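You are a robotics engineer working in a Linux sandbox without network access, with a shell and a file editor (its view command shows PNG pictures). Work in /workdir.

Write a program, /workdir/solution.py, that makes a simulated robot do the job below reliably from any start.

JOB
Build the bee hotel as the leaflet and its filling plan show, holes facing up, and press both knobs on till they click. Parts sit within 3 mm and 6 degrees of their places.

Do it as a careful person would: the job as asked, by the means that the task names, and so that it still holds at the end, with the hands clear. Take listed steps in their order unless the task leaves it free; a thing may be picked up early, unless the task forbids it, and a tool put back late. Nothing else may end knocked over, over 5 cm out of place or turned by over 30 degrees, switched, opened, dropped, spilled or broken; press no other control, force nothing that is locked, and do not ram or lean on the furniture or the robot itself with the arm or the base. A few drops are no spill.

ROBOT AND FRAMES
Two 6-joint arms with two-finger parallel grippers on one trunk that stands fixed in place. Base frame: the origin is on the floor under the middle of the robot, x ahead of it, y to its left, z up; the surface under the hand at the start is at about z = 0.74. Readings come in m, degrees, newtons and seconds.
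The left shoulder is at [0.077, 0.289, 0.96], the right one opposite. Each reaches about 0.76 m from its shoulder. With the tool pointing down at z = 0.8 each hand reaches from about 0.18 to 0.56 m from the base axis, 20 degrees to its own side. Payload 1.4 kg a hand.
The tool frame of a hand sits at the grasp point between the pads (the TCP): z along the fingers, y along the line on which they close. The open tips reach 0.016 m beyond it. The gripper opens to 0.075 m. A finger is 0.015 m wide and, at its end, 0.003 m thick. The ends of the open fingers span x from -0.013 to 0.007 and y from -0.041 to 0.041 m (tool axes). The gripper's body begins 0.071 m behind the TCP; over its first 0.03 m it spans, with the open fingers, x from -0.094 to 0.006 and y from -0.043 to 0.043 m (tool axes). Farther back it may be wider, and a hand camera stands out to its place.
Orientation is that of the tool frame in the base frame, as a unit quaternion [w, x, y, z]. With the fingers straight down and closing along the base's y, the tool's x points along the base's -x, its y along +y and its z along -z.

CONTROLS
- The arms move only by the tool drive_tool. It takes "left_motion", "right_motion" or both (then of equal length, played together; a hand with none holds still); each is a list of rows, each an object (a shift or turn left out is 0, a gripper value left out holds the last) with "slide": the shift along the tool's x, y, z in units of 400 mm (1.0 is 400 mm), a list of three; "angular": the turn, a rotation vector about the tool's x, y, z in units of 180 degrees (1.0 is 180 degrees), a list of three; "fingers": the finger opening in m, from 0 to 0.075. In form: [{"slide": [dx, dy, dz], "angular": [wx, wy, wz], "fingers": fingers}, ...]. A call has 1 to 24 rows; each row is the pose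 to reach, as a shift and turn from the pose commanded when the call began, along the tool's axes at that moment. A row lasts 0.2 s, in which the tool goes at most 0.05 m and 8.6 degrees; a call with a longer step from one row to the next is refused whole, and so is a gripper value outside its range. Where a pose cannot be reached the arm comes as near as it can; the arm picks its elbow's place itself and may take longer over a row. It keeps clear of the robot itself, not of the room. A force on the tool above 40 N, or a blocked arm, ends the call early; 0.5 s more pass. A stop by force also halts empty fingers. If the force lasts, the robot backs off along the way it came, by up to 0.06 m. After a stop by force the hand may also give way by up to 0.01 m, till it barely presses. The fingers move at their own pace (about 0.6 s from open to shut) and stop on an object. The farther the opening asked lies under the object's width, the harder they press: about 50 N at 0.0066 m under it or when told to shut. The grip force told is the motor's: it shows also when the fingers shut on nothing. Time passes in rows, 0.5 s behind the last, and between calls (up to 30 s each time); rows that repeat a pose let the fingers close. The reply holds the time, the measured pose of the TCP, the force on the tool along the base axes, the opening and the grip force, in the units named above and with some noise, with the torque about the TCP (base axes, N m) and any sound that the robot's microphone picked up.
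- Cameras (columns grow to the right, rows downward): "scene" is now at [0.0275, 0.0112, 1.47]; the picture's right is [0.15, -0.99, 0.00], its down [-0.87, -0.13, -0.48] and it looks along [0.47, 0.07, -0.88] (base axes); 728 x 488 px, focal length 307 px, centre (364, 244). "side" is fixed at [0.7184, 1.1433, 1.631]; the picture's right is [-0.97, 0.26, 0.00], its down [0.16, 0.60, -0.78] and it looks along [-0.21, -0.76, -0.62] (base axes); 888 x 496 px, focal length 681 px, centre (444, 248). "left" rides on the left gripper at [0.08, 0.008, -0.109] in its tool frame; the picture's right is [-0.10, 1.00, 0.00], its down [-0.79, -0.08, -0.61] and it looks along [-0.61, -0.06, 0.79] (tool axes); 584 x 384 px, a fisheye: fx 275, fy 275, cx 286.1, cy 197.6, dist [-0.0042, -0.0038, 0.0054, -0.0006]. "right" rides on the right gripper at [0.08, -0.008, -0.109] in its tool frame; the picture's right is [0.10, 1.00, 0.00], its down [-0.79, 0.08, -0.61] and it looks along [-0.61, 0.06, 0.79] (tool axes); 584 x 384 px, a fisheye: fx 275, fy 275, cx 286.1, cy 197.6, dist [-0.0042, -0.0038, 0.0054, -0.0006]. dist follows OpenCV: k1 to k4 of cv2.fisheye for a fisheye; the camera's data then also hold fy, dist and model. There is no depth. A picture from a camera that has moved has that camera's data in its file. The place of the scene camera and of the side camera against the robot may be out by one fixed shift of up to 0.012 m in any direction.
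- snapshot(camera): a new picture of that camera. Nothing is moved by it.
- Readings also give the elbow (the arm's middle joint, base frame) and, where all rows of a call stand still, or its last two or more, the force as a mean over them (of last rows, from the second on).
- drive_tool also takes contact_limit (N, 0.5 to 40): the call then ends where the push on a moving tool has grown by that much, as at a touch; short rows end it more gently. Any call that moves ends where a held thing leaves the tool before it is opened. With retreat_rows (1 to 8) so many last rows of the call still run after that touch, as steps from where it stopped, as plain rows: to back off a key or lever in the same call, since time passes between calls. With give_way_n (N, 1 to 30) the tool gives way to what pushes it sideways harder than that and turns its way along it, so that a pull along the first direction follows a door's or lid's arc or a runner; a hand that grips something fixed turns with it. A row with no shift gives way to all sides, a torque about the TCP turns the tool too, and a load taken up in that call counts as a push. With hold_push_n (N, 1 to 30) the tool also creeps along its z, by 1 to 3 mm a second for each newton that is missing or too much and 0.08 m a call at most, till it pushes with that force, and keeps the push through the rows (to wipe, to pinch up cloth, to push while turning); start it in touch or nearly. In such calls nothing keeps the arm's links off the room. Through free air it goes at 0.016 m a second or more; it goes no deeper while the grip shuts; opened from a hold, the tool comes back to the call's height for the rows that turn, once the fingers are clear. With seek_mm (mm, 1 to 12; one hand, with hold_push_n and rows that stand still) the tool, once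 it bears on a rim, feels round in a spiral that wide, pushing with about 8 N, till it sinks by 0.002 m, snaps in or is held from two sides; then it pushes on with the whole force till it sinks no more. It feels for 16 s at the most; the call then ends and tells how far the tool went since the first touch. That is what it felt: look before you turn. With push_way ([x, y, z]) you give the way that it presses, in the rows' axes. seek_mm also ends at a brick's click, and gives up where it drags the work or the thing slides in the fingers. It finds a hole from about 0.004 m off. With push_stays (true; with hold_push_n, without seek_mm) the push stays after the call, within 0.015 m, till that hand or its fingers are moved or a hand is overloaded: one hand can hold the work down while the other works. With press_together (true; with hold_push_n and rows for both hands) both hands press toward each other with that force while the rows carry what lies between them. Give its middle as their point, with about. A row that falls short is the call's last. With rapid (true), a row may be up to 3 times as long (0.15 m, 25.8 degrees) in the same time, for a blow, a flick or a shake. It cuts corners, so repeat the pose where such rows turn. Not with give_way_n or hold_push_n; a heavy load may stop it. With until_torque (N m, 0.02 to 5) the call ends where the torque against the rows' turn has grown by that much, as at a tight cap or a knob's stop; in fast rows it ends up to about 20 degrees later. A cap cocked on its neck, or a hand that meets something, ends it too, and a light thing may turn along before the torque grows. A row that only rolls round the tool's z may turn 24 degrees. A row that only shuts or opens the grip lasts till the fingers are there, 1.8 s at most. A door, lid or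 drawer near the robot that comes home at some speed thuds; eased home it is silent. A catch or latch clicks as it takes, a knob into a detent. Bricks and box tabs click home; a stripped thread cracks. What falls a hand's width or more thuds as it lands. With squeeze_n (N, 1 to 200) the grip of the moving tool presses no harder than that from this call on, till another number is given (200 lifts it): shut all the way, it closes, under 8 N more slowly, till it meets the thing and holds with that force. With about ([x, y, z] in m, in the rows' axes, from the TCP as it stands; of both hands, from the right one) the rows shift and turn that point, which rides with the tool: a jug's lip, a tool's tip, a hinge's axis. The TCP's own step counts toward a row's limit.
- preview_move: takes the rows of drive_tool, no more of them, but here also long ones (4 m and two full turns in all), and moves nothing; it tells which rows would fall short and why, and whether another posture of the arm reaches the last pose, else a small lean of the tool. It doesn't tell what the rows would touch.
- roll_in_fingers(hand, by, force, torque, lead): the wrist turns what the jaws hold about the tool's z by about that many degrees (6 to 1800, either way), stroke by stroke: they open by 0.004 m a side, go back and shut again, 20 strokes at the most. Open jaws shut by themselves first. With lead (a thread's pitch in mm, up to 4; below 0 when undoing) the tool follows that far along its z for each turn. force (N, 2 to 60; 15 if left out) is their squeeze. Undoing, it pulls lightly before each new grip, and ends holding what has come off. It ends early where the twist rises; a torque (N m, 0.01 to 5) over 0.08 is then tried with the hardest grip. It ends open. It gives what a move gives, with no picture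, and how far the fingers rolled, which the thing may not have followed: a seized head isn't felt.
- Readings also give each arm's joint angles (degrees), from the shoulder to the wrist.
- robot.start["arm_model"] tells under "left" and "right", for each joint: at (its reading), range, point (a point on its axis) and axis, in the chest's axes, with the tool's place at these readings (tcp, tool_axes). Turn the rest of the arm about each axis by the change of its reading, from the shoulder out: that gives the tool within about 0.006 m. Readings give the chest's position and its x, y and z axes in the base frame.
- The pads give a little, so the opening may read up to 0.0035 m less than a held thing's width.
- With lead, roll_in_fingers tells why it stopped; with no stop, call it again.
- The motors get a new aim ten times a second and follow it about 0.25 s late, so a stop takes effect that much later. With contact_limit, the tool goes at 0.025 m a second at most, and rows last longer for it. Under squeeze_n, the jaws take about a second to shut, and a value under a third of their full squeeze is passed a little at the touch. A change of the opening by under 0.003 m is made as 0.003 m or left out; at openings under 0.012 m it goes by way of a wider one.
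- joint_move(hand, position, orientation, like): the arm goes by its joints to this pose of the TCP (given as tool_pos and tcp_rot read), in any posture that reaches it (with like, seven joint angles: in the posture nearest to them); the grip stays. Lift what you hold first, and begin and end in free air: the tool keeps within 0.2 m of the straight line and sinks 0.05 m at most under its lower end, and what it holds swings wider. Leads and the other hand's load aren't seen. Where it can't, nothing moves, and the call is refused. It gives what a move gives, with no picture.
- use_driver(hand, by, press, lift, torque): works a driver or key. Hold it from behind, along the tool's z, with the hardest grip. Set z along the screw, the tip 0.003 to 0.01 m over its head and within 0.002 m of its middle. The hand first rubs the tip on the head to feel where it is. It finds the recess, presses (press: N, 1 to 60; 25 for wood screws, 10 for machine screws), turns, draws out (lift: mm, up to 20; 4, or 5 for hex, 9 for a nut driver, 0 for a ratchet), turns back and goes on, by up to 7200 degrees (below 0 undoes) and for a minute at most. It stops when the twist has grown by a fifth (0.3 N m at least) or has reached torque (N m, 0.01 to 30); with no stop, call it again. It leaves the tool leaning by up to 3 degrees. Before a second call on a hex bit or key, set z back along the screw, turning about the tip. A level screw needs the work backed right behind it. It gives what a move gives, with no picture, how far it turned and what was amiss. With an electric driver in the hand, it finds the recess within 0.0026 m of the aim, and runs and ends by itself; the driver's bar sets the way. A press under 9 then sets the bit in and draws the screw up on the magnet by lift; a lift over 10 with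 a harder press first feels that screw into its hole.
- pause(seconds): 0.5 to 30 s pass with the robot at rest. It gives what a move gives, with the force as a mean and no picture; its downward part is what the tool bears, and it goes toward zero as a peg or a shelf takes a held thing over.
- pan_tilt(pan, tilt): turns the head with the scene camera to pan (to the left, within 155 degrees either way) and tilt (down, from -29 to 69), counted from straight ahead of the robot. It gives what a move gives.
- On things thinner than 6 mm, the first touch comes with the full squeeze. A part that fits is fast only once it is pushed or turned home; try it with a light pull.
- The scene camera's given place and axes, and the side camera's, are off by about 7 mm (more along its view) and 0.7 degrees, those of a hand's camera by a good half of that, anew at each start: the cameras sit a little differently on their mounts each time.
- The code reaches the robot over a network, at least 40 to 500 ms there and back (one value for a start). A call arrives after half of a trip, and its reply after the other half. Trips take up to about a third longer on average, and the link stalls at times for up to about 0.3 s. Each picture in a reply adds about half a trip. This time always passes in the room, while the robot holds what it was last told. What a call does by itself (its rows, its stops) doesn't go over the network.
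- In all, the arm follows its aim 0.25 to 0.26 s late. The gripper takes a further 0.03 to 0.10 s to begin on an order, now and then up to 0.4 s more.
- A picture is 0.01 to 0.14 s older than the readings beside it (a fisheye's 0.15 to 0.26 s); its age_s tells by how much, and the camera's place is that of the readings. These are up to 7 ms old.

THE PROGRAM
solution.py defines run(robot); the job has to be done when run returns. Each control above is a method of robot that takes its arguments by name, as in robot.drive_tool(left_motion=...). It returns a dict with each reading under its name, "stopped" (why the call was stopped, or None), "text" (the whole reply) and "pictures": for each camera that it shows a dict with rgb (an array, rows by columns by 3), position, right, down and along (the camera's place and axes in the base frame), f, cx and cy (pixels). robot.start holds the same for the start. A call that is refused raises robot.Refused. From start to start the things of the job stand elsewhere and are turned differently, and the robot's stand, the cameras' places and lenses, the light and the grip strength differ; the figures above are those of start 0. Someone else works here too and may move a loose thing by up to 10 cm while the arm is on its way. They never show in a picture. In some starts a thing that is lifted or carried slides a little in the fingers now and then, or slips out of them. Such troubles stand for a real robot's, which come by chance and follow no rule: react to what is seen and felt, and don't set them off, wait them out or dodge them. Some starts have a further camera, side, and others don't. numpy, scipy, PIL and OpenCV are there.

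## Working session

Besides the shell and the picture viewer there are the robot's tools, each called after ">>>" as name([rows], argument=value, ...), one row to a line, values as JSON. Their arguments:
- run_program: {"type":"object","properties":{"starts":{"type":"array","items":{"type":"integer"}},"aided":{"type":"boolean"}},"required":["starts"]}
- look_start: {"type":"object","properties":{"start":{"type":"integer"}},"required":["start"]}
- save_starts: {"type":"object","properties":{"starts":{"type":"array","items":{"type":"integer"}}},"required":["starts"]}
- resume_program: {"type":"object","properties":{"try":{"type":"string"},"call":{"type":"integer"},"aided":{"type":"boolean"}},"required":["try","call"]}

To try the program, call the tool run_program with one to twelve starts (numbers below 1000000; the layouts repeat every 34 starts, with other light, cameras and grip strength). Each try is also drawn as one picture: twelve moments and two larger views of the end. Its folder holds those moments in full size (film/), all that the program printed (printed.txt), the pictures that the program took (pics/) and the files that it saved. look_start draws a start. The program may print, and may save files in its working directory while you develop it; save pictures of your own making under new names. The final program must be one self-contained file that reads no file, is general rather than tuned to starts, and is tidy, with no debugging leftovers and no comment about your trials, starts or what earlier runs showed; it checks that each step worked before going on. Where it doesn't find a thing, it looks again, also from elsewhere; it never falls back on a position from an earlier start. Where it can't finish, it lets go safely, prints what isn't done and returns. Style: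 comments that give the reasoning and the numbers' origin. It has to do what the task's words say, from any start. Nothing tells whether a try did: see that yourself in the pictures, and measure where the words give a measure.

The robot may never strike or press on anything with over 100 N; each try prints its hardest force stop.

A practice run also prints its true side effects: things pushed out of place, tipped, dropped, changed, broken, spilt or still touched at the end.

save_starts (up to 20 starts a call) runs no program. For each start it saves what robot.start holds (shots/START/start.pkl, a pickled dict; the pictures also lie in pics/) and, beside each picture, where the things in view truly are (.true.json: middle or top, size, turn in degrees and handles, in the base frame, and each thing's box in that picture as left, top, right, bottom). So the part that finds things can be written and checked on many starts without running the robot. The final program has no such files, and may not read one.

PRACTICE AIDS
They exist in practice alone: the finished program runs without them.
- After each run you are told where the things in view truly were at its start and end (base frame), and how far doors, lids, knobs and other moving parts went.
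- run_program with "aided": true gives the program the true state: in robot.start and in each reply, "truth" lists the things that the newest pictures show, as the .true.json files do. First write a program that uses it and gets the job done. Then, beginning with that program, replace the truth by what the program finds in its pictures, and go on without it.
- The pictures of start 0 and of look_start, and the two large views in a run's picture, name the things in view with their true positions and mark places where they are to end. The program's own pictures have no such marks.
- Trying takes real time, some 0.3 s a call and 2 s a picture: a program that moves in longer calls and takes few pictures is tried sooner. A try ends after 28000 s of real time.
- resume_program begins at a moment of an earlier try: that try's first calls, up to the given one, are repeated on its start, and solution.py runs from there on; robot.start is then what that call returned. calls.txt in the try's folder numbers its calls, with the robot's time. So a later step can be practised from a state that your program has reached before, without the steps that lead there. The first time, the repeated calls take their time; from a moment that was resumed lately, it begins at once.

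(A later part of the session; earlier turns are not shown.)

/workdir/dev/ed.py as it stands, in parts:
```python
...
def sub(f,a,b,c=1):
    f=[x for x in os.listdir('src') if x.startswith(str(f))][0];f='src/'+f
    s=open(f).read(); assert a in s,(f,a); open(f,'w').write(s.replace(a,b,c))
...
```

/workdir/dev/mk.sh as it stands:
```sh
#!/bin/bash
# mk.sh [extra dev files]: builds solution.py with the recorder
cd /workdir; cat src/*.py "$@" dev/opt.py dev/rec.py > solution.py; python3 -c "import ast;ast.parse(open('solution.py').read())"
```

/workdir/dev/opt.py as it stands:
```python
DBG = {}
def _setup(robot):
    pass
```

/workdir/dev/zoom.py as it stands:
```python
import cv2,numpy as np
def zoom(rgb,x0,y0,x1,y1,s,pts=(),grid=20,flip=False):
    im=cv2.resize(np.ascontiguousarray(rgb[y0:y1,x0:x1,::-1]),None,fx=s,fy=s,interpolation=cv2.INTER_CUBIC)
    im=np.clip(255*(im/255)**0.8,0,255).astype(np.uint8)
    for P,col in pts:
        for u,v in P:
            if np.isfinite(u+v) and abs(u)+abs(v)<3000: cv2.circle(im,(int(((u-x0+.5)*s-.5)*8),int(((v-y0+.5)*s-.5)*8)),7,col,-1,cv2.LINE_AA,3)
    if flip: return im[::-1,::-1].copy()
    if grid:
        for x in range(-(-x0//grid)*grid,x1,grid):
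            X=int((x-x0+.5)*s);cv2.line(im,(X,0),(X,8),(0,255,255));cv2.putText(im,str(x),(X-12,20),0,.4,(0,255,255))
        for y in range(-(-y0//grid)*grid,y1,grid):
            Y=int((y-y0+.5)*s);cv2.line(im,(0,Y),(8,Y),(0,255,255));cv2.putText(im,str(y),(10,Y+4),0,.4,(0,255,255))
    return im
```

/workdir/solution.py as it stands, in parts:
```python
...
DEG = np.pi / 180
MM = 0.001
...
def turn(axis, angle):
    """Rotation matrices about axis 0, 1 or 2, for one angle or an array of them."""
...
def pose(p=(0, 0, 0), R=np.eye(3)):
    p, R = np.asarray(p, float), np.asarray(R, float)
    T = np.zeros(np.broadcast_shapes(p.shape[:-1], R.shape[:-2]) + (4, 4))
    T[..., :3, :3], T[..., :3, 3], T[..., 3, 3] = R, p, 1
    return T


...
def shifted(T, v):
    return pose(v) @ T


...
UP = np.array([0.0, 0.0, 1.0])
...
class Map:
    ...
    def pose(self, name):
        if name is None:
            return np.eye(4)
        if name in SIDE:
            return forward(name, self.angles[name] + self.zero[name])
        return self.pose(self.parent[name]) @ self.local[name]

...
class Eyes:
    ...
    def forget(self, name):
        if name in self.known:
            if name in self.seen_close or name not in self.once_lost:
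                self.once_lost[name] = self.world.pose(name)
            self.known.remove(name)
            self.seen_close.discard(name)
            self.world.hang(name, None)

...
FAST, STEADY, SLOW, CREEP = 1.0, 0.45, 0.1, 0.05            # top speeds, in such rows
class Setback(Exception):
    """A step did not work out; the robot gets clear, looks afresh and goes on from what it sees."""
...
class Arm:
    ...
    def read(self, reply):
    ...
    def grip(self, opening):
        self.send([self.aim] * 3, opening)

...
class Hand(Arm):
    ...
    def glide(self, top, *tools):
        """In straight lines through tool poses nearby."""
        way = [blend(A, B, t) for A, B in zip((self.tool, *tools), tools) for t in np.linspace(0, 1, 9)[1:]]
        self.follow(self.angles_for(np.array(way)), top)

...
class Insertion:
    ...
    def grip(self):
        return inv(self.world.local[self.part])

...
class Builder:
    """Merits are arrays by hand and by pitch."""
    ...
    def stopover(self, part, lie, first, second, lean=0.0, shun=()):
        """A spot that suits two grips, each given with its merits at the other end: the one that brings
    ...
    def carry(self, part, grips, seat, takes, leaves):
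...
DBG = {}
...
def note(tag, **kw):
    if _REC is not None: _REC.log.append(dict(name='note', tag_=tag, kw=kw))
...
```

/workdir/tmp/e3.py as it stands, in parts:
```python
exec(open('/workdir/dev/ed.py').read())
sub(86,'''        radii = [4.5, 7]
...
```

```bash
cd /workdir; cat src/90_build.py; cat dev/rec.py
```

```text
# ---------------------------------------------------------------------------------------------
# The job.
# ---------------------------------------------------------------------------------------------

# The filling plan: its first row lies under the roof, its first column at the house's +y side.
FILLING_PLAN = [["log", "reeds", "block"], ["reeds", "log", "reeds"], ["block", "clay", "block"]]
ACROSS = turn(2, 90 * DEG)
SPARE_TURNS = 14                                # for a step, beyond four a part; a fall takes three or four


def leaflet_steps():
    def cells(*kinds):
        return [Seat(kind, pose([(1 - row) * CELL_PITCH, (1 - column) * CELL_PITCH, FLOOR]), RIM - FLOOR)
                for row, line_of_kinds in enumerate(FILLING_PLAN)
                for column, kind in enumerate(line_of_kinds) if kind in kinds]
    return {
        "long dividers": [Seat("long", pose([s * CELL_PITCH / 2, 0, FLOOR], ACROSS), RIM - FLOOR) for s in (1, -1)],
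        "short dividers": [Seat("short", pose([0, s * CELL_PITCH / 2, FLOOR]), RIM - FLOOR) for s in (1, -1)],
        "clay and drilled blocks": cells("clay", "block"), "logs": cells("log"), "reed bundles": cells("reeds"),
        "bird guard": [Seat("guard", pose([0, 0, POST_TOP], ACROSS), PEG_TOP - POST_TOP)],
        "knobs": [Seat("knob", pose([0, s * PEG_OUT, KNOB_SEAT]), PEG_TOP - KNOB_SEAT) for s in (1, -1)],
    }


class Builder:
    """Merits are arrays by hand and by pitch."""

    def __init__(self, robot):
        self.robot, self.world = robot, Map()
        self.eyes = Eyes(robot, self.world)
        self.hands = [Hand(robot, hand, self.eyes) for hand in SIDE]
        self.uncalibrated = list(self.hands)
        self.steps, self.rack_drawn = leaflet_steps(), False
        self.tried = collections.defaultdict(int)           # how often each grip was chosen for each part
        self.searches = collections.Counter()               # how often it was searched for
        self.laid = collections.Counter()                   # how often in a row it was laid down on its side

    # -- Looking

    def look_in_house(self, name, seats):
        """True if a part that was lost over the house is found in it."""
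        house = self.world.pose("house")[:3, 3]
        if np.linalg.norm((self.eyes.once_lost[name][:3, 3] - house)[:2]) > HOUSE_RADIUS:
            return False
        hand = self.hands[int(house[1] < 0)]
        hand.face(house, self.eyes.random.uniform(-40, 40) * DEG)
        view = self.eyes.picture(hand.hand)
        seats = [seat.pose for seat in seats if seat.kind == kind_of(name) and not seat.snaps]
        found = self.eyes.measure_house(view) and self.eyes.find_in_house(view, name, seats)
        hand.park()
        return found

    def look_for_lost(self, name, scene):
        """Looks from close by and from several sides, till two views or more agree on how it lies."""
        clues, last = [self.eyes.clues(name, scene)], self.eyes.once_lost[name][:3, 3]
        self.searches[name] += 1
        enough = 0.5, 0.4, 0.4 if self.searches[name] % 2 else 0.2      # every other search settles for less
        poses, _ = fallen_poses(name, clues, self.eyes.bodies(), last, False, self.eyes.random)
        point, support = put(poses[0], middle_of(name)), 0.0
        hand = self.hands[int(point[1] < 0)]
        for swing in np.array([25, -25, 55, -55]) * self.eyes.random.uniform(0.7, 1.2) * self.eyes.random.choice([DEG, -DEG]):
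            hand.face(point, swing)
            close = self.eyes.survey(hand.hand)
            if name in self.eyes.known:
                break
            clues.append(self.eyes.clues(name, close))
            support = self.eyes.find_fallen(name, clues, last)
            point = put(self.world.pose(name), middle_of(name)) if support > 0.2 else last
            if len(clues) > 2 and support > enough[len(clues) - 3]:
                self.eyes.known.append(name)
                self.eyes.check_ends(close.view, name)
                break
        hand.park()

    def look_for(self, names, seats=()):
        """Looks from the head, and for what has fallen or is hidden from there, from the hands."""
        scene = self.eyes.survey("scene")
        for name in sorted(set(self.eyes.once_lost) - set(self.eyes.known)):     # wanted now or not, it may be in the way
            if not self.look_in_house(name, seats):
                self.look_for_lost(name, scene)
        for hand in self.hands:
            for y in (0.55, 0.25, -0.05):
                if not set(names) <= set(self.eyes.known):
                    hand.face(np.array([self.eyes.random.uniform(0.33, 0.5), y * SIDE[hand.hand], TABLE]))
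                    self.eyes.survey(hand.hand)
            hand.park()
        if "house" not in self.eyes.known:
            raise Setback("the house is not in sight")

    # -- Choosing

    def merits(self, grips, margins):
        """The worth of each pitch at its best yaw.  More than 14 mm or degrees of margin is no better."""
        return np.array([np.minimum(margins(hand), 14).max(-1) + grips.liking for hand in self.hands])

    def take_merits(self, part, grips, place=None):
        """Where the part is now, a grip that was tried before counts for less."""
        if place is None:
            return self.take_merits(part, grips, self.world.pose(part)) - 2 * self.tried[part, grips]
        return self.merits(grips, lambda hand: hand.taking(part, place, grips.aims, grips).max(0))

    def leave_merits(self, part, grips, seat):
        merits = self.merits(grips, lambda hand: seat.margins(hand, part, grips.poses, grips.width))
        if seat.snaps:                          # pitched farther, 17 N bend the wrist till it counts as blocked
            merits -= np.maximum(PITCHES / DEG - 28, 0)
        return merits

    def choose(self, seats):
        """Shares the loose parts out among the seats; gives the best pair and its merits at both ends."""
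        kinds = [seat.kind for seat in seats]
        parts = [name for name in self.eyes.known if kind_of(name) in kinds and self.world.parent[name] != "house"]
        if not parts:
            raise Setback("no part for this step is in sight")
        # One that is stuck in the house comes out first, and then one that has fallen.
        parts = ([part for part in parts if np.linalg.norm(self.world.between("house", part)[0][:2, 3]) < HOUSE_RADIUS]
                 or [part for part in parts if part in self.eyes.once_lost] or parts)
        takes = {part: self.take_merits(part, upright_grips(kind_of(part))) for part in parts}
        leaves = {seat: self.leave_merits(seat.kind, upright_grips(seat.kind), seat) for seat in seats}
        worth = {(part, seat): joint_merit(takes[part], leaves[seat]).max()
                 for part in parts for seat in seats if kind_of(part) == seat.kind}
        sharings = [[pair for pair in zip(parts, order) if pair in worth] for order in itertools.permutations(seats)]
        pairs = max(sharings, key=lambda pairs: sum(100 + max(worth[pair], -10) for pair in pairs))
        part, seat = max(pairs, key=worth.get)
        return part, seat, takes[part], leaves[seat]

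    def free_spots(self, part, hand, lie, lean=0.0):
        """Seats on the table, best first: with room round them, well in reach, and near the house."""
        kind, base, house = kind_of(part), arm_base(hand.hand), self.world.pose("house")[:3, 3]
        yaws = np.arange(4 // min(SYMMETRY[kind], 4) if is_upright(lie) and not lean else 4) * 90 * DEG
        spots = facing_away(patch(np.arange(-105, 176, 35), np.arange(-560, 561, 35), [0]) + [*house[:2], TABLE], base)
        spots = (spots[:, None] @ pose(R=turn(2, yaws))).reshape(-1, 4, 4)
        footprints = put(spots, np.vstack([put(lie, part_points(kind)), [0, 0, 0]]) * [1, 1, 0])
        room = np.min([clearance(self.eyes.bodies([part, "robot"]), footprints + UP * z * MM) for z in (3, 31)], 0)
        room = np.minimum(room, footprints[..., 0].min(1) - self.eyes.front - 55 * MM)
        detour = (abs(np.linalg.norm((spots[:, :3, 3] - base)[:, :2], axis=1) - 0.42)
                  + 0.3 * np.linalg.norm(spots[:, :3, 3] - house, axis=1))
        detour += self.eyes.random.uniform(0, 0.05, len(spots))     # so that a second try takes another spot
        best = np.argsort(detour + 20 * (30 * MM - room))[:30 * len(yaws)]
        return [Seat(kind, T, holder=None, lie=lie, lean=lean) for T in spots[best]]

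    def stopover(self, part, lie, first, second, lean=0.0, shun=()):
        """A spot that suits two grips, each given with its merits at the other end: the one that brings
        the part, and the one that takes it on.  Gives their joint merit, the spot and its merits."""
        (grips, takes), (next_grips, next_leaves) = first, second
        best, hopes = (-np.inf, None, None), np.minimum([takes.max(), next_leaves.max()], 10)
        for spot in self.free_spots(part, self.hands[takes.max(1).argmax()], lie, lean):
            leaves = self.leave_merits(part, grips, spot)
            there = min(np.minimum(takes, leaves).max(), 10)
            if joint_merit(there, hopes[1]) > best[0] and all(np.linalg.norm(spot.pose[:3, 3] - at) > 0.2 for at in shun):
                onward = min(np.minimum(self.take_merits(part, next_grips, spot.pose @ lie), next_leaves).max(), 10)
                best = max(best, (joint_merit(there, onward), spot, leaves), key=lambda entry: entry[0])
            if best[0] > joint_merit(*hopes) - 0.2:
                break
        return best

    # -- Doing

    def draw_rack(self):
        """A board may stand too near the robot's deck for the fingers.  The rack is then drawn out by
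        another board, once and by 30 mm at most: things may end 50 mm from where they stood."""
        merits = {board: self.take_merits(board, upright_grips(kind_of(board))) for board in self.eyes.held_by("rack")}
        board = max(merits, key=lambda board: merits[board].max())
        side, pitch = np.unravel_index(merits[board].argmax(), merits[board].shape)
        hand, slot, rack = self.hands[side], self.world.local[board], self.world.pose("rack")
        pulls = np.arange(30, 0, -4)[:, None] * MM * rack[:3, 1] * np.sign(rack[0, 1])
        bulk = put(pose(pulls) @ rack, patch(np.linspace(-86, 86, 13), np.linspace(-85, 85, 13), [10]))
        pull = pulls[np.argmax(np.minimum(clearance(self.eyes.bodies(["robot", "rack", *merits]), bulk), 3 * MM))]
        note("draw", part=board, pull=pull / MM)  #dbg
        hand.grasp(board, upright_grips(kind_of(board)), pitch)
        self.rack_drawn = True
        wanted = hand.angles_for(shifted(hand.tool, pull))
        for _ in range(3):                                  # the arm yields by 20 mm before the rack's 4 N do
            hand.follow([hand.goal + wanted - hand.angles], SLOW, touching=True)
        drawn = self.world.pose(board)[:3, 3] - put(self.world.pose("rack"), slot[:3, 3])
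        self.world.add("rack", None, shifted(self.world.pose("rack"), drawn * [1, 1, 0]), on_table("rack", 4, 2))
        hand.glide(SLOW, hand.tool)                         # takes the strain off before the fingers open
        hand.let_go("rack", slot, SLOT_PLAY)

    def carry(self, part, grips, seat, takes, leaves):
        merits = joint_merit(takes, leaves)
        side, pitch = np.unravel_index(merits.argmax(), merits.shape)
        note("choose", part=part, hand=side, pitch=(PITCHES if len(grips.poses) == 9 else np.tile(TURNING_PITCHES, 4))[pitch] / DEG, i=pitch, n=len(grips.poses) + (grips is not upright_grips(kind_of(part)) and len(grips.poses) == 9), take=takes[side, pitch], leave=leaves[side, pitch], to=seat.holder or seat.pose[:2, 3] / MM, lie=seat.lie[2, 2])  #dbg
        if min(takes[side, pitch], leaves[side, pitch]) < -20:
            self.eyes.forget(part)              # a closer look may show more room
            for hand in self.hands:             # else the hand may brush things: 10 mm press with 2 to 4 N
                hand.least_margin = max(hand.least_margin - 2, -10)
            raise Setback(f"there is no room to take {part} and set it down")
        self.tried[part, grips] += merits == merits.max()
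        self.hands[side].grasp(part, grips, pitch)
        for hand in self.hands:
            hand.least_margin = LEAST_MARGIN
        self.hands[side].rise()
        Insertion(self.hands[side], seat).carry_out()

    def make_room(self, part):
        """Sets aside a part that keeps the hands from a fallen one.  False if there is none."""
        at, known = self.world.pose(part)[:3, 3], self.eyes.known
        near = {name: np.linalg.norm(self.world.pose(name)[:3, 3] - at) for name in known
                if name != part and kind_of(name) in GRIPPING and self.world.parent[name] != "house"}
        for other in sorted(near, key=near.get)[:3]:
            self.eyes.known = [name for name in known if name != other]
            freed = max(self.take_merits(part, grips).max() for grips in rescue_grips(kind_of(part)))
            self.eyes.known, grips = known, upright_grips(kind_of(other))
            takes = self.take_merits(other, grips)
            if min(freed, takes.max()) > ENOUGH_MERIT:
                _, spot, leaves = self.stopover(other, np.eye(4), (grips, takes), (grips, takes), shun=[at])
                self.carry(other, grips, spot, takes, leaves)
                return True
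        return False

    def turn_over(self, part, seat_merits):
        """Stands a fallen part up on a free spot or, if no grip allows that, lays it there more handily."""
        kind, (upright, lying, _) = kind_of(part), lies_of(part)
        options = [(grips, self.take_merits(part, grips)) for grips in rescue_grips(kind)]
        most = max(takes.max() for _, takes in options)
        if most < 1 and self.make_room(part):
            return
        options = [(grips, takes) for grips, takes in options if takes.max() >= min(most, 1)]
        onward = upright_grips(kind), np.maximum(seat_merits, 7)       # once it stands, any grip can take it on
        lean = 20 * DEG * (kind == "knob")      # else the hand's tail meets the table; a knob only tips at 50 degrees
        plans = [(*self.stopover(part, upright, option, onward, lean), *option) for option in options]
        if max(plan[0] for plan in plans) < min(most, 4) and kind in TURNING:
            turning = turning_grips(kind)       # those stand it up that point down it by 60 degrees or less
            onward = turning, np.where(turning.poses[:, 0, 2, 2] < -0.5, 10, -20)
            for option, lean in itertools.product(options, [0] if is_small(part) else [0, 25 * DEG, -25 * DEG]):
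                worth, *rest = self.stopover(part, lying, option, onward, lean)
                plans.append((worth - 2 - 3 * self.laid[part] - 3 * bool(lean), *rest, *option))
        _, spot, leaves, grips, takes = max(plans, key=lambda plan: plan[0])
        self.carry(part, grips, spot, takes, leaves)
        self.laid[part] = 0 if is_upright(spot.lie) else self.laid[part] + 1

    def move_one(self, seats):
        """Brings a part to its seat or, if no one grip serves at both ends, to a stopover."""
        part, seat, takes, leaves = self.choose(seats)
        grips, direct = upright_grips(seat.kind), np.minimum(takes, leaves).max()
        if takes.max() < ENOUGH_MERIT and self.world.parent[part] == "rack" and not self.rack_drawn:
            return self.draw_rack()
        if direct < ENOUGH_MERIT and part in self.eyes.once_lost:
            if takes.max() < ENOUGH_MERIT or not is_upright(self.world.pose(part)):
                return self.turn_over(part, leaves)
        if direct < min(ENOUGH_MERIT, takes.max() - 2, leaves.max() - 2):
            worth, spot, there = self.stopover(part, np.eye(4), (grips, takes), (grips, leaves))
            if worth > joint_merit(takes, leaves).max() + 0.5:
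                seat, leaves = spot, there
        self.carry(part, grips, seat, takes, leaves)

    def clear_hands(self):
        """Lifts the hands, sets what a setback has left in one of them on a free spot, and parks."""
        for hand in self.hands:
            hand.check_grip()
            if hand.bottom() < SAFE_HEIGHT - 10 * MM:
                hand.rise()
            if hand.part:
                grips = symmetries(hand.part) @ inv(self.world.local[hand.part])
                spots = [spot for lie in lies_of(hand.part)[:2] for spot in self.free_spots(hand.part, hand, lie)]
                Insertion(hand, max(spots, key=lambda spot: min(
                    spot.margins(hand, hand.part, grips, hand.gripped_width).max(), 8))).carry_out()
            hand.park()
            hand.synchronise()                              # a stop of either arm resets the aims of both

    def open_seats(self, title):
        return [seat for seat in self.steps[title] if not seat.is_filled(self.eyes)]

    def advance(self, title):
        """One more turn of looking and doing."""
        self.clear_hands()
        if self.uncalibrated:
            self.robot.pan_tilt(pan=0, tilt=60)             # this takes in the whole table
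            self.look_for(KIT)
            while self.uncalibrated:
                self.uncalibrated[0].calibrate()
                self.uncalibrated.pop(0).park()
        seats = self.open_seats(title)
        self.look_for([name for name in KIT if kind_of(name) in (seat.kind for seat in seats)], seats)
        if self.open_seats(title):
            self.move_one(self.open_seats(title))

    def build(self):
        for title, seats in self.steps.items():
            for _ in range(SPARE_TURNS + 4 * len(seats)):
                try:
                    self.advance(title)
                except Setback as setback:
                    print(f"{title}: {setback}")
                    note("SETBACK", text=str(setback))  #dbg
                if not self.open_seats(title):
                    break
            else:
                if DBG.get("go on"): continue  #dbg
                return
            if DBG.get("until") == title: return  #dbg


def run(robot):
    builder = Builder(robot)
    builder.build()
    for _ in range(3):
        try:
            builder.clear_hands()
            break
        except Setback as setback:
            print(setback)
    undone = [title for title in builder.steps if builder.open_seats(title)]
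    print("Not done: " + ", ".join(undone) if undone else "The bee hotel is built and both knobs have clicked.")


# ---- development only: records every call for offline replay
import pickle as _pk, traceback as _tb, time as _tm
_REC = None
def note(tag, **kw):
    if _REC is not None: _REC.log.append(dict(name='note', tag_=tag, kw=kw))
def off(T): return (motion_of(T) / np.r_[[MM] * 3, [DEG] * 3]).round(1)
def note_fit(eyes, view, name, fit, lw):
    note('fit', name=name, match=round(float(fit.match), 2), n=fit.samples, lw=bool(np.ndim(lw)), pic=_REC.npic,
         _px=getattr(fit, 'pixels', np.zeros((0, 2))).astype(np.float32), _on=getattr(fit, 'on_edge', None), _pose=fit.pose, _cam=view.camera)
def note_state(eyes):
    w = eyes.world
    note('state', _w=dict(parent=dict(w.parent), local=dict(w.local), slot=dict(w.slot), cov=w.cov.astype(np.float32), angles=dict(w.angles), zero=dict(w.zero)),
         _known=list(eyes.known), _close=set(eyes.seen_close), _width={h: a.width for h, a in eyes.arms.items()}, _pic=_REC.npic)
class _Cap(Exception): pass
class _Rec:
    def __init__(s, robot):
        s.r = robot; s.start = robot.start; s.Refused = robot.Refused; s.log = []; s.npic = s.ncall = 0; s.add('start', {}, robot.start); s.t0=_tm.time()
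    def add(s, name, kw, rep):
        d = dict(rep); d['pictures'] = {c: {k: v for k, v in p.items() if k != 'rgb'} for c, p in rep.get('pictures', {}).items()}
        s.npic += name == 'snapshot'
        s.log.append(dict(name=name, kw=kw, rep=d, wall=_tm.time()))
    def __getattr__(s, name):
        f = getattr(s.r, name)
        def call(**kw):
            s.ncall += 1
            if s.ncall > DBG.get('cap', 1150): raise _Cap()
            try: rep = f(**kw)
            except s.Refused as e:
                s.log.append(dict(name=name, kw=kw, refused=str(e))); raise
            s.add(name, kw, rep); return rep
        return call
_run = run
def run(robot):
    global _REC
    _REC = rec = _Rec(robot)
    _setup(robot)
    try: _run(rec)
    except _Cap:
        print('CALL CAP')
    except Exception:
        note('EXC', text=_tb.format_exc()); raise
    finally:
        _pk.dump(rec.log, open('log.pkl', 'wb'))
```

```bash
cd /workdir; cat dev/ed.py; cat dev/stat.py; cat dev/show.py; cat dev/drops.py | head -40; cat dev/lib.py | head -60
```

```text
import os
os.chdir('/workdir')
def sub(f,a,b,c=1):
    f=[x for x in os.listdir('src') if x.startswith(str(f))][0];f='src/'+f
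    s=open(f).read(); assert a in s,(f,a); open(f,'w').write(s.replace(a,b,c))
def between(f,a,b,new):
    f=[x for x in os.listdir('src') if x.startswith(str(f))][0];f='src/'+f
    s=open(f).read(); i=s.index(a); j=s.index(b,i) if b else len(s); open(f,'w').write(s[:i]+new+s[j:])
# stat.py RUN : per start, per part: wiggles (w), stuck attempts, setbacks
import sys,pickle,glob,numpy as np
for d in sorted(glob.glob(f'/workdir/runs/{int(sys.argv[1]):03d}_start*'),key=lambda d:int(d.split('start')[1])):
    try: L=pickle.load(open(d+'/log.pkl','rb'))
    except Exception: print(d,'no log');continue
    out=[]
    for e in L:
        if e['name']!='note': continue
        k=e['kw'];t=e['tag_']
        if t=='choose': out.append(' '+k['part'][:2]+k['part'][-1])
        elif t=='wiggle': out.append('w')
        elif t=='retry': out.append('R')
        elif t=='SETBACK': out.append('['+k['text'][:38]+']')
        elif t=='EXC': out.append(' EXC '+k['text'].strip().splitlines()[-1][:80])
    T=[e['rep']['time'] for e in L if 'rep' in e and 'time' in e['rep']]
    print(d.split('start')[1],f'{T[-1]:.0f}s',''.join(out))
# show.py RUN START [from] [to] [tags]: the notes of a try
import sys,pickle,glob,numpy as np
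np.set_printoptions(precision=1,suppress=True,linewidth=200)
def fmt(v):
    if isinstance(v,float): return f'{v:.1f}'
    if isinstance(v,(np.ndarray,list)) and np.ndim(v)==1: return '['+' '.join(f'{x:.1f}' for x in v)+']'
    return str(v)
def lines(n,s,skip=()):
    L=pickle.load(open(glob.glob(f'/workdir/runs/{n:03d}_start{s}')[0]+'/log.pkl','rb'));call=0;out=[];pic=None
    for e in L[1:]:
        if e['name']!='note':
            call+=1
            if 'refused' in e: out.append(f"{call} REFUSED {e['refused'][:200]}")
            elif e['rep'].get('heard'): out.append(f"{call} HEARD {e['rep']['heard']}")
            continue
        k=e['kw']
        if e['tag_'] in skip or e['tag_'] in ('state','EXC'): continue
        if e['tag_']=='fit':
            t=f"{k['name'].replace(' ','')}:{k['match']:.2f}"+('*' if k['lw'] else '')
            if pic==k['pic'] and out: out[-1]+=' '+t
            else: out.append(f"{call} p{k['pic']}{k['_cam'][0]} {t}")
            pic=k['pic']
        else: pic=None;out.append(f"{call} {e['tag_']} "+' '.join(fmt(v) if a in('part','off','text') else f'{a}={fmt(v)}' for a,v in k.items() if a[0]!='_'))
    return out
if __name__=='__main__':
    a=sys.argv;lo=int(a[3]) if len(a)>3 else 0;hi=int(a[4]) if len(a)>4 else 10**6
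    for l in lines(int(a[1]),a[2],a[5].split(',') if len(a)>5 else ()):
        if lo<=int(l.split()[0])<=hi: print(l)
# drops.py RUN START [maxlines] [skip]: compact trace from each loss of a part till it is seated, with the truth
import sys,pickle,glob,numpy as np
def kindof(n): return [k for a,k in (('log','log'),('drill','block'),('clay','clay'),('reed','reeds'),('guard','guard'),('long','long'),('short','short'),('knob','knob')) if a in n][0]
def trace(n,s):
    L=pickle.load(open(glob.glob(f'/workdir/runs/{n:03d}_start{s}')[0]+'/log.pkl','rb'));out=[];part=None;pic=0;tr=[];held=None;last=None;line='';call=0
    for e in L[1:]:
        if e['name']!='note': call+=1
        if e['name']=='snapshot' and 'rep' in e:
            pic+=1;tr=e['rep'].get('truth',[]);cam=e['kw']['camera'];continue
        if e['name']!='note': continue
        k=e['kw'];t=e['tag_']
        if t=='grip': held=k['part']
        if t=='DROP' or t=='SETBACK' and 'left the tool' in k['text']:
            part=held;last=None;out.append(line);line=f'== {s} c{call} {part} {k.get("mode","slip")}:'
        if not part: continue
        if t=='fit' and k['name']==part: line+=f" p{k['pic']}{k['_cam'][0]}:{k['match']:.2f}"+'*'*k['lw']
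        if t=='state' and part in k['_w']['local']: st=k
        if t=='fallen' and k['part']==part:
            same=[x for x in tr if kindof(x['name'])==part.split()[0]]
            x=min(same,key=lambda x:np.linalg.norm(np.array(x['centre'])*1e3-k['at'])) if same else None
            line+=f" F{'f' if k['flat'] else 'x'}{k['merit']:.0f} t{np.degrees(np.arccos(np.clip(k['z'][2],-1,1))):.0f}"
            if x: line+=f" e{np.linalg.norm(np.array(x['centre'])*1e3-k['at']):.0f}"+(f" (T z{x['centre'][2]*1e3-740:.0f} t{x.get('tilt',0)})" if x!=last else '');last=x
        if t=='ends': line+=f" E{k['facing']:.0f}/{k['ratio']:.0f}"
        if t=='choose': line+=f" [{k['part'][:2]}{k['part'][-1]} h{k['hand']} {k['pitch']:.0f}°/{k['n']} {k['take']:.0f},{k['leave']:.0f} {'H' if isinstance(k['to'],str) else 'lie%.0f'%k['lie']}]"
        if t=='grip': line+=f" G{k['width']:.0f}"
        if t=='SETBACK' and 'purpose' not in k['text']: line+=' !'+k['text'].replace(part,'').replace("the right arm's move was cut short",'R').replace("the left arm's move was cut short",'L').replace('stopped in row','row').strip()[:22]+';'
        if t=='placed': line+=' placed'
        if t=='choose' and k['part']!=part and 'H]' in line and ' placed' in line[line.rindex('H] ') if 'H] ' in line else 0:]: part=None
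    return out[1:]+[line]
if __name__=='__main__':
    n=int(sys.argv[1]);w=int(sys.argv[3]) if len(sys.argv)>3 else 330
    for s in eval(sys.argv[2]):
        for l in trace(n,s): print(l[:w])
# dev helpers on top of the src modules
import glob,pickle,json,time,sys,os
for _f in sorted(glob.glob('/workdir/src/*.py')): exec(compile(open(_f).read(),_f,'exec'))
exec(open('/workdir/dev/zoom.py').read())
sys.path.insert(0,'/workdir/dev'); from mont import mont
from scipy.spatial import cKDTree
np.set_printoptions(precision=4,suppress=True,linewidth=170)
def rundir(n,s=None): return glob.glob(f'/workdir/runs/{n:03d}_start{"*" if s is None else s}')[0]
def logof(n,s=None): return pickle.load(open(rundir(n,s)+'/log.pkl','rb'))
def truth(s):
    th={}
    for f in glob.glob(f'/workdir/shots/{s}/pics/*.true.json'):
        for t in json.load(open(f))['things']: th[(t['name'],tuple(t['centre']))]=t
    return list(th.values())
def shot(s): return pickle.load(open(f'/workdir/shots/{s}/start.pkl','rb'))
def snaps(n,s=None):
    """(call, camera, picture, last readings, truth) for each snapshot of a run"""
    L=logof(n,s);d=rundir(n,s);out=[]
    if 'tag' in L[0]:
        for i,e in enumerate(L):
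            if 'left_width' in e: rd=e
            if i and e['pics']:
                for c,p in e['pics'].items(): out.append((i,c,p,rd,e.get('truth')))
        return out
    F=sorted((f for f in glob.glob(d+'/pics/*.png') if not os.path.basename(f).startswith('000')),key=lambda f:int(os.path.basename(f).split('_')[0]))
    for i,e in enumerate(L):
        if 'rep' not in e: continue
        if 'left_width' in e['rep']: rd=e['rep']
        if e['name']=='snapshot':
            for c,p in e['rep']['pictures'].items():
                f=F.pop(0) if F else None
                if f and c in f: out.append((i,c,dict(p,rgb=cv2.imread(f)[...,::-1].copy()),rd,e['rep'].get('truth')))
    return out
def toolof(rd,h):
    w,x,y,z=rd[h+'_tcp_rot'];return pose(rd[h+'_tool_pos'],Rotation.from_quat([x,y,z,w]).as_matrix())
def tpose(t): return pose([t['centre'][0],t['centre'][1],t['foot_top_z'][0]],turn(2,t.get('yaw',0)*DEG))
def over(view,fits,s=1.5,crop=None,flip=True):
    P=[(f.pixels[f.on_edge],(0,255,0)) for f in fits if hasattr(f,'pixels')]+[(f.pixels[~f.on_edge],(0,0,255)) for f in fits if hasattr(f,'pixels')]
    H,W=view.usable.shape;b=(0,0,W,H)
    if crop:
        px=np.vstack([p for p,_ in P]);c=(px.min(0)+px.max(0))/2;r=np.ptp(px,axis=0).max()/2+8;s=crop/2/r
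        b=(max(0,int(c[0]-r)),max(0,int(c[1]-r)),min(W,int(c[0]+r)),min(H,int(c[1]+r)))
    return zoom(np.clip(view.image,0,255).astype(np.uint8),*b,s,P,0,flip and view.fisheye is not None)
def bundle(build,P,views,free,plan=(3,3,2,2,1.5,1,1,1),prior=2.):
    """views: [[(view,arg,screens)],T,T0,C]; build(P,arg)->Shape; parameters in mm"""
    P=dict(P);P0=dict(P);n=len(free)
    for sig in plan:
        H=np.eye(n)/prior**2;b=np.array([P0[k]-P[k] for k in free])/prior**2;st=[];qs=[];cache={}
        for grp,T,T0,C in views:
            W0=np.linalg.inv(C);A=W0.copy();B=np.zeros((6,n));a=W0@motion_of(inv(T)@T0)
            for view,arg,scr in grp:
                if arg not in cache: cache[arg]=[build(P,arg)]+[build({**P,k:P[k]+0.01},arg) for k in free]
                M=cache[arg];X,D=view.showing(M[0],T,scr)
                if len(X)<8: continue
                uv,nn,J=view.linearised(T,X,D);J=(nn[:,None]@J)[:,0];r,g=view.nearest_edges(uv,nn,sig);w=g**2/(g**2+36)/(1+(r/(0.8*sig))**2)**2
                qs.append(np.mean((abs(r)<1)&(g>4)));K=[]
                for m in M[1:]:
                    Y=m.outline(inv(T)[:3,3])[0];d,i=cKDTree(Y).query(X);K.append(((Y[i]-X)*J[:,:3]).sum(1)/0.01*(d<1e-4))
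                K=np.array(K).T;A+=J.T@(J*w[:,None]);B+=J.T@(K*w[:,None]);a+=J.T@(w*r);H+=K.T@(K*w[:,None]);b+=K.T@(w*r)
            Ai=np.linalg.inv(A);H-=B.T@Ai@B;b-=B.T@Ai@a;st.append((Ai,a,B))
```

```bash
cd /workdir; cat > dev/x_drop.py <<'EOF'


# development only: drops a few parts on purpose, and lets the normal program recover
_rng, _plan = None, None
_old_rise, _old_init = Hand.rise, Builder.__init__
def _init(self, robot):
    global _rng, _plan
    _rng = np.random.default_rng(int(robot.start["left_tool_pos"][0] * 1e4) + int(robot.start["right_tool_pos"][1] * -1e4))
    groups = [["long 1", "long 2", "short 1", "short 2"], ["clay", "block 1", "block 2", "block 3", "log 1", "log 2"],
              ["reeds 1", "reeds 2", "reeds 3", "guard"], ["knob 1", "knob 2"]]
    _plan = {str(_rng.choice(g)) for g in groups}
    DBG["cap"] = 1500
    _old_init(self, robot)
Builder.__init__ = _init
def _rise(self):
    if self.part in _plan:
        part = self.part
        _plan.discard(part)
        T = shifted(self.tool, UP * _rng.uniform(0.04, 0.1))
        self.glide(STEADY, T)
        T = T @ pose(R=turn(0, _rng.normal() * 12 * DEG) @ turn(1, _rng.normal() * 12 * DEG))
        self.glide(STEADY, T)
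        note("DROP", part=part, mode="low", at=self.world.pose(part)[:3, 3] / MM)
        self.grip(min(self.width + 0.02, 0.075)); self.eyes.forget(part); self.weight = 0
        raise Setback("dropped on purpose " + part)
    _old_rise(self)
Hand.rise = _rise
EOF
python3 - <<'EOF'
exec(open('/workdir/dev/ed.py').read())
sub(90,'''                _, spot, leaves = self.stopover(other, np.eye(4), (grips, takes), (grips, takes), shun=[at])
                self.carry(other, grips, spot, takes, leaves)
                return True
''','''                _, spot, leaves = self.stopover(other, np.eye(4), (grips, takes), (grips, takes), shun=[at])
                if spot:
                    self.carry(other, grips, spot, takes, leaves)
                    return True
''')
EOF
dev/mk.sh dev/x_drop.py; cp solution.py tmp/stress.py
```

```text
(no output)
```

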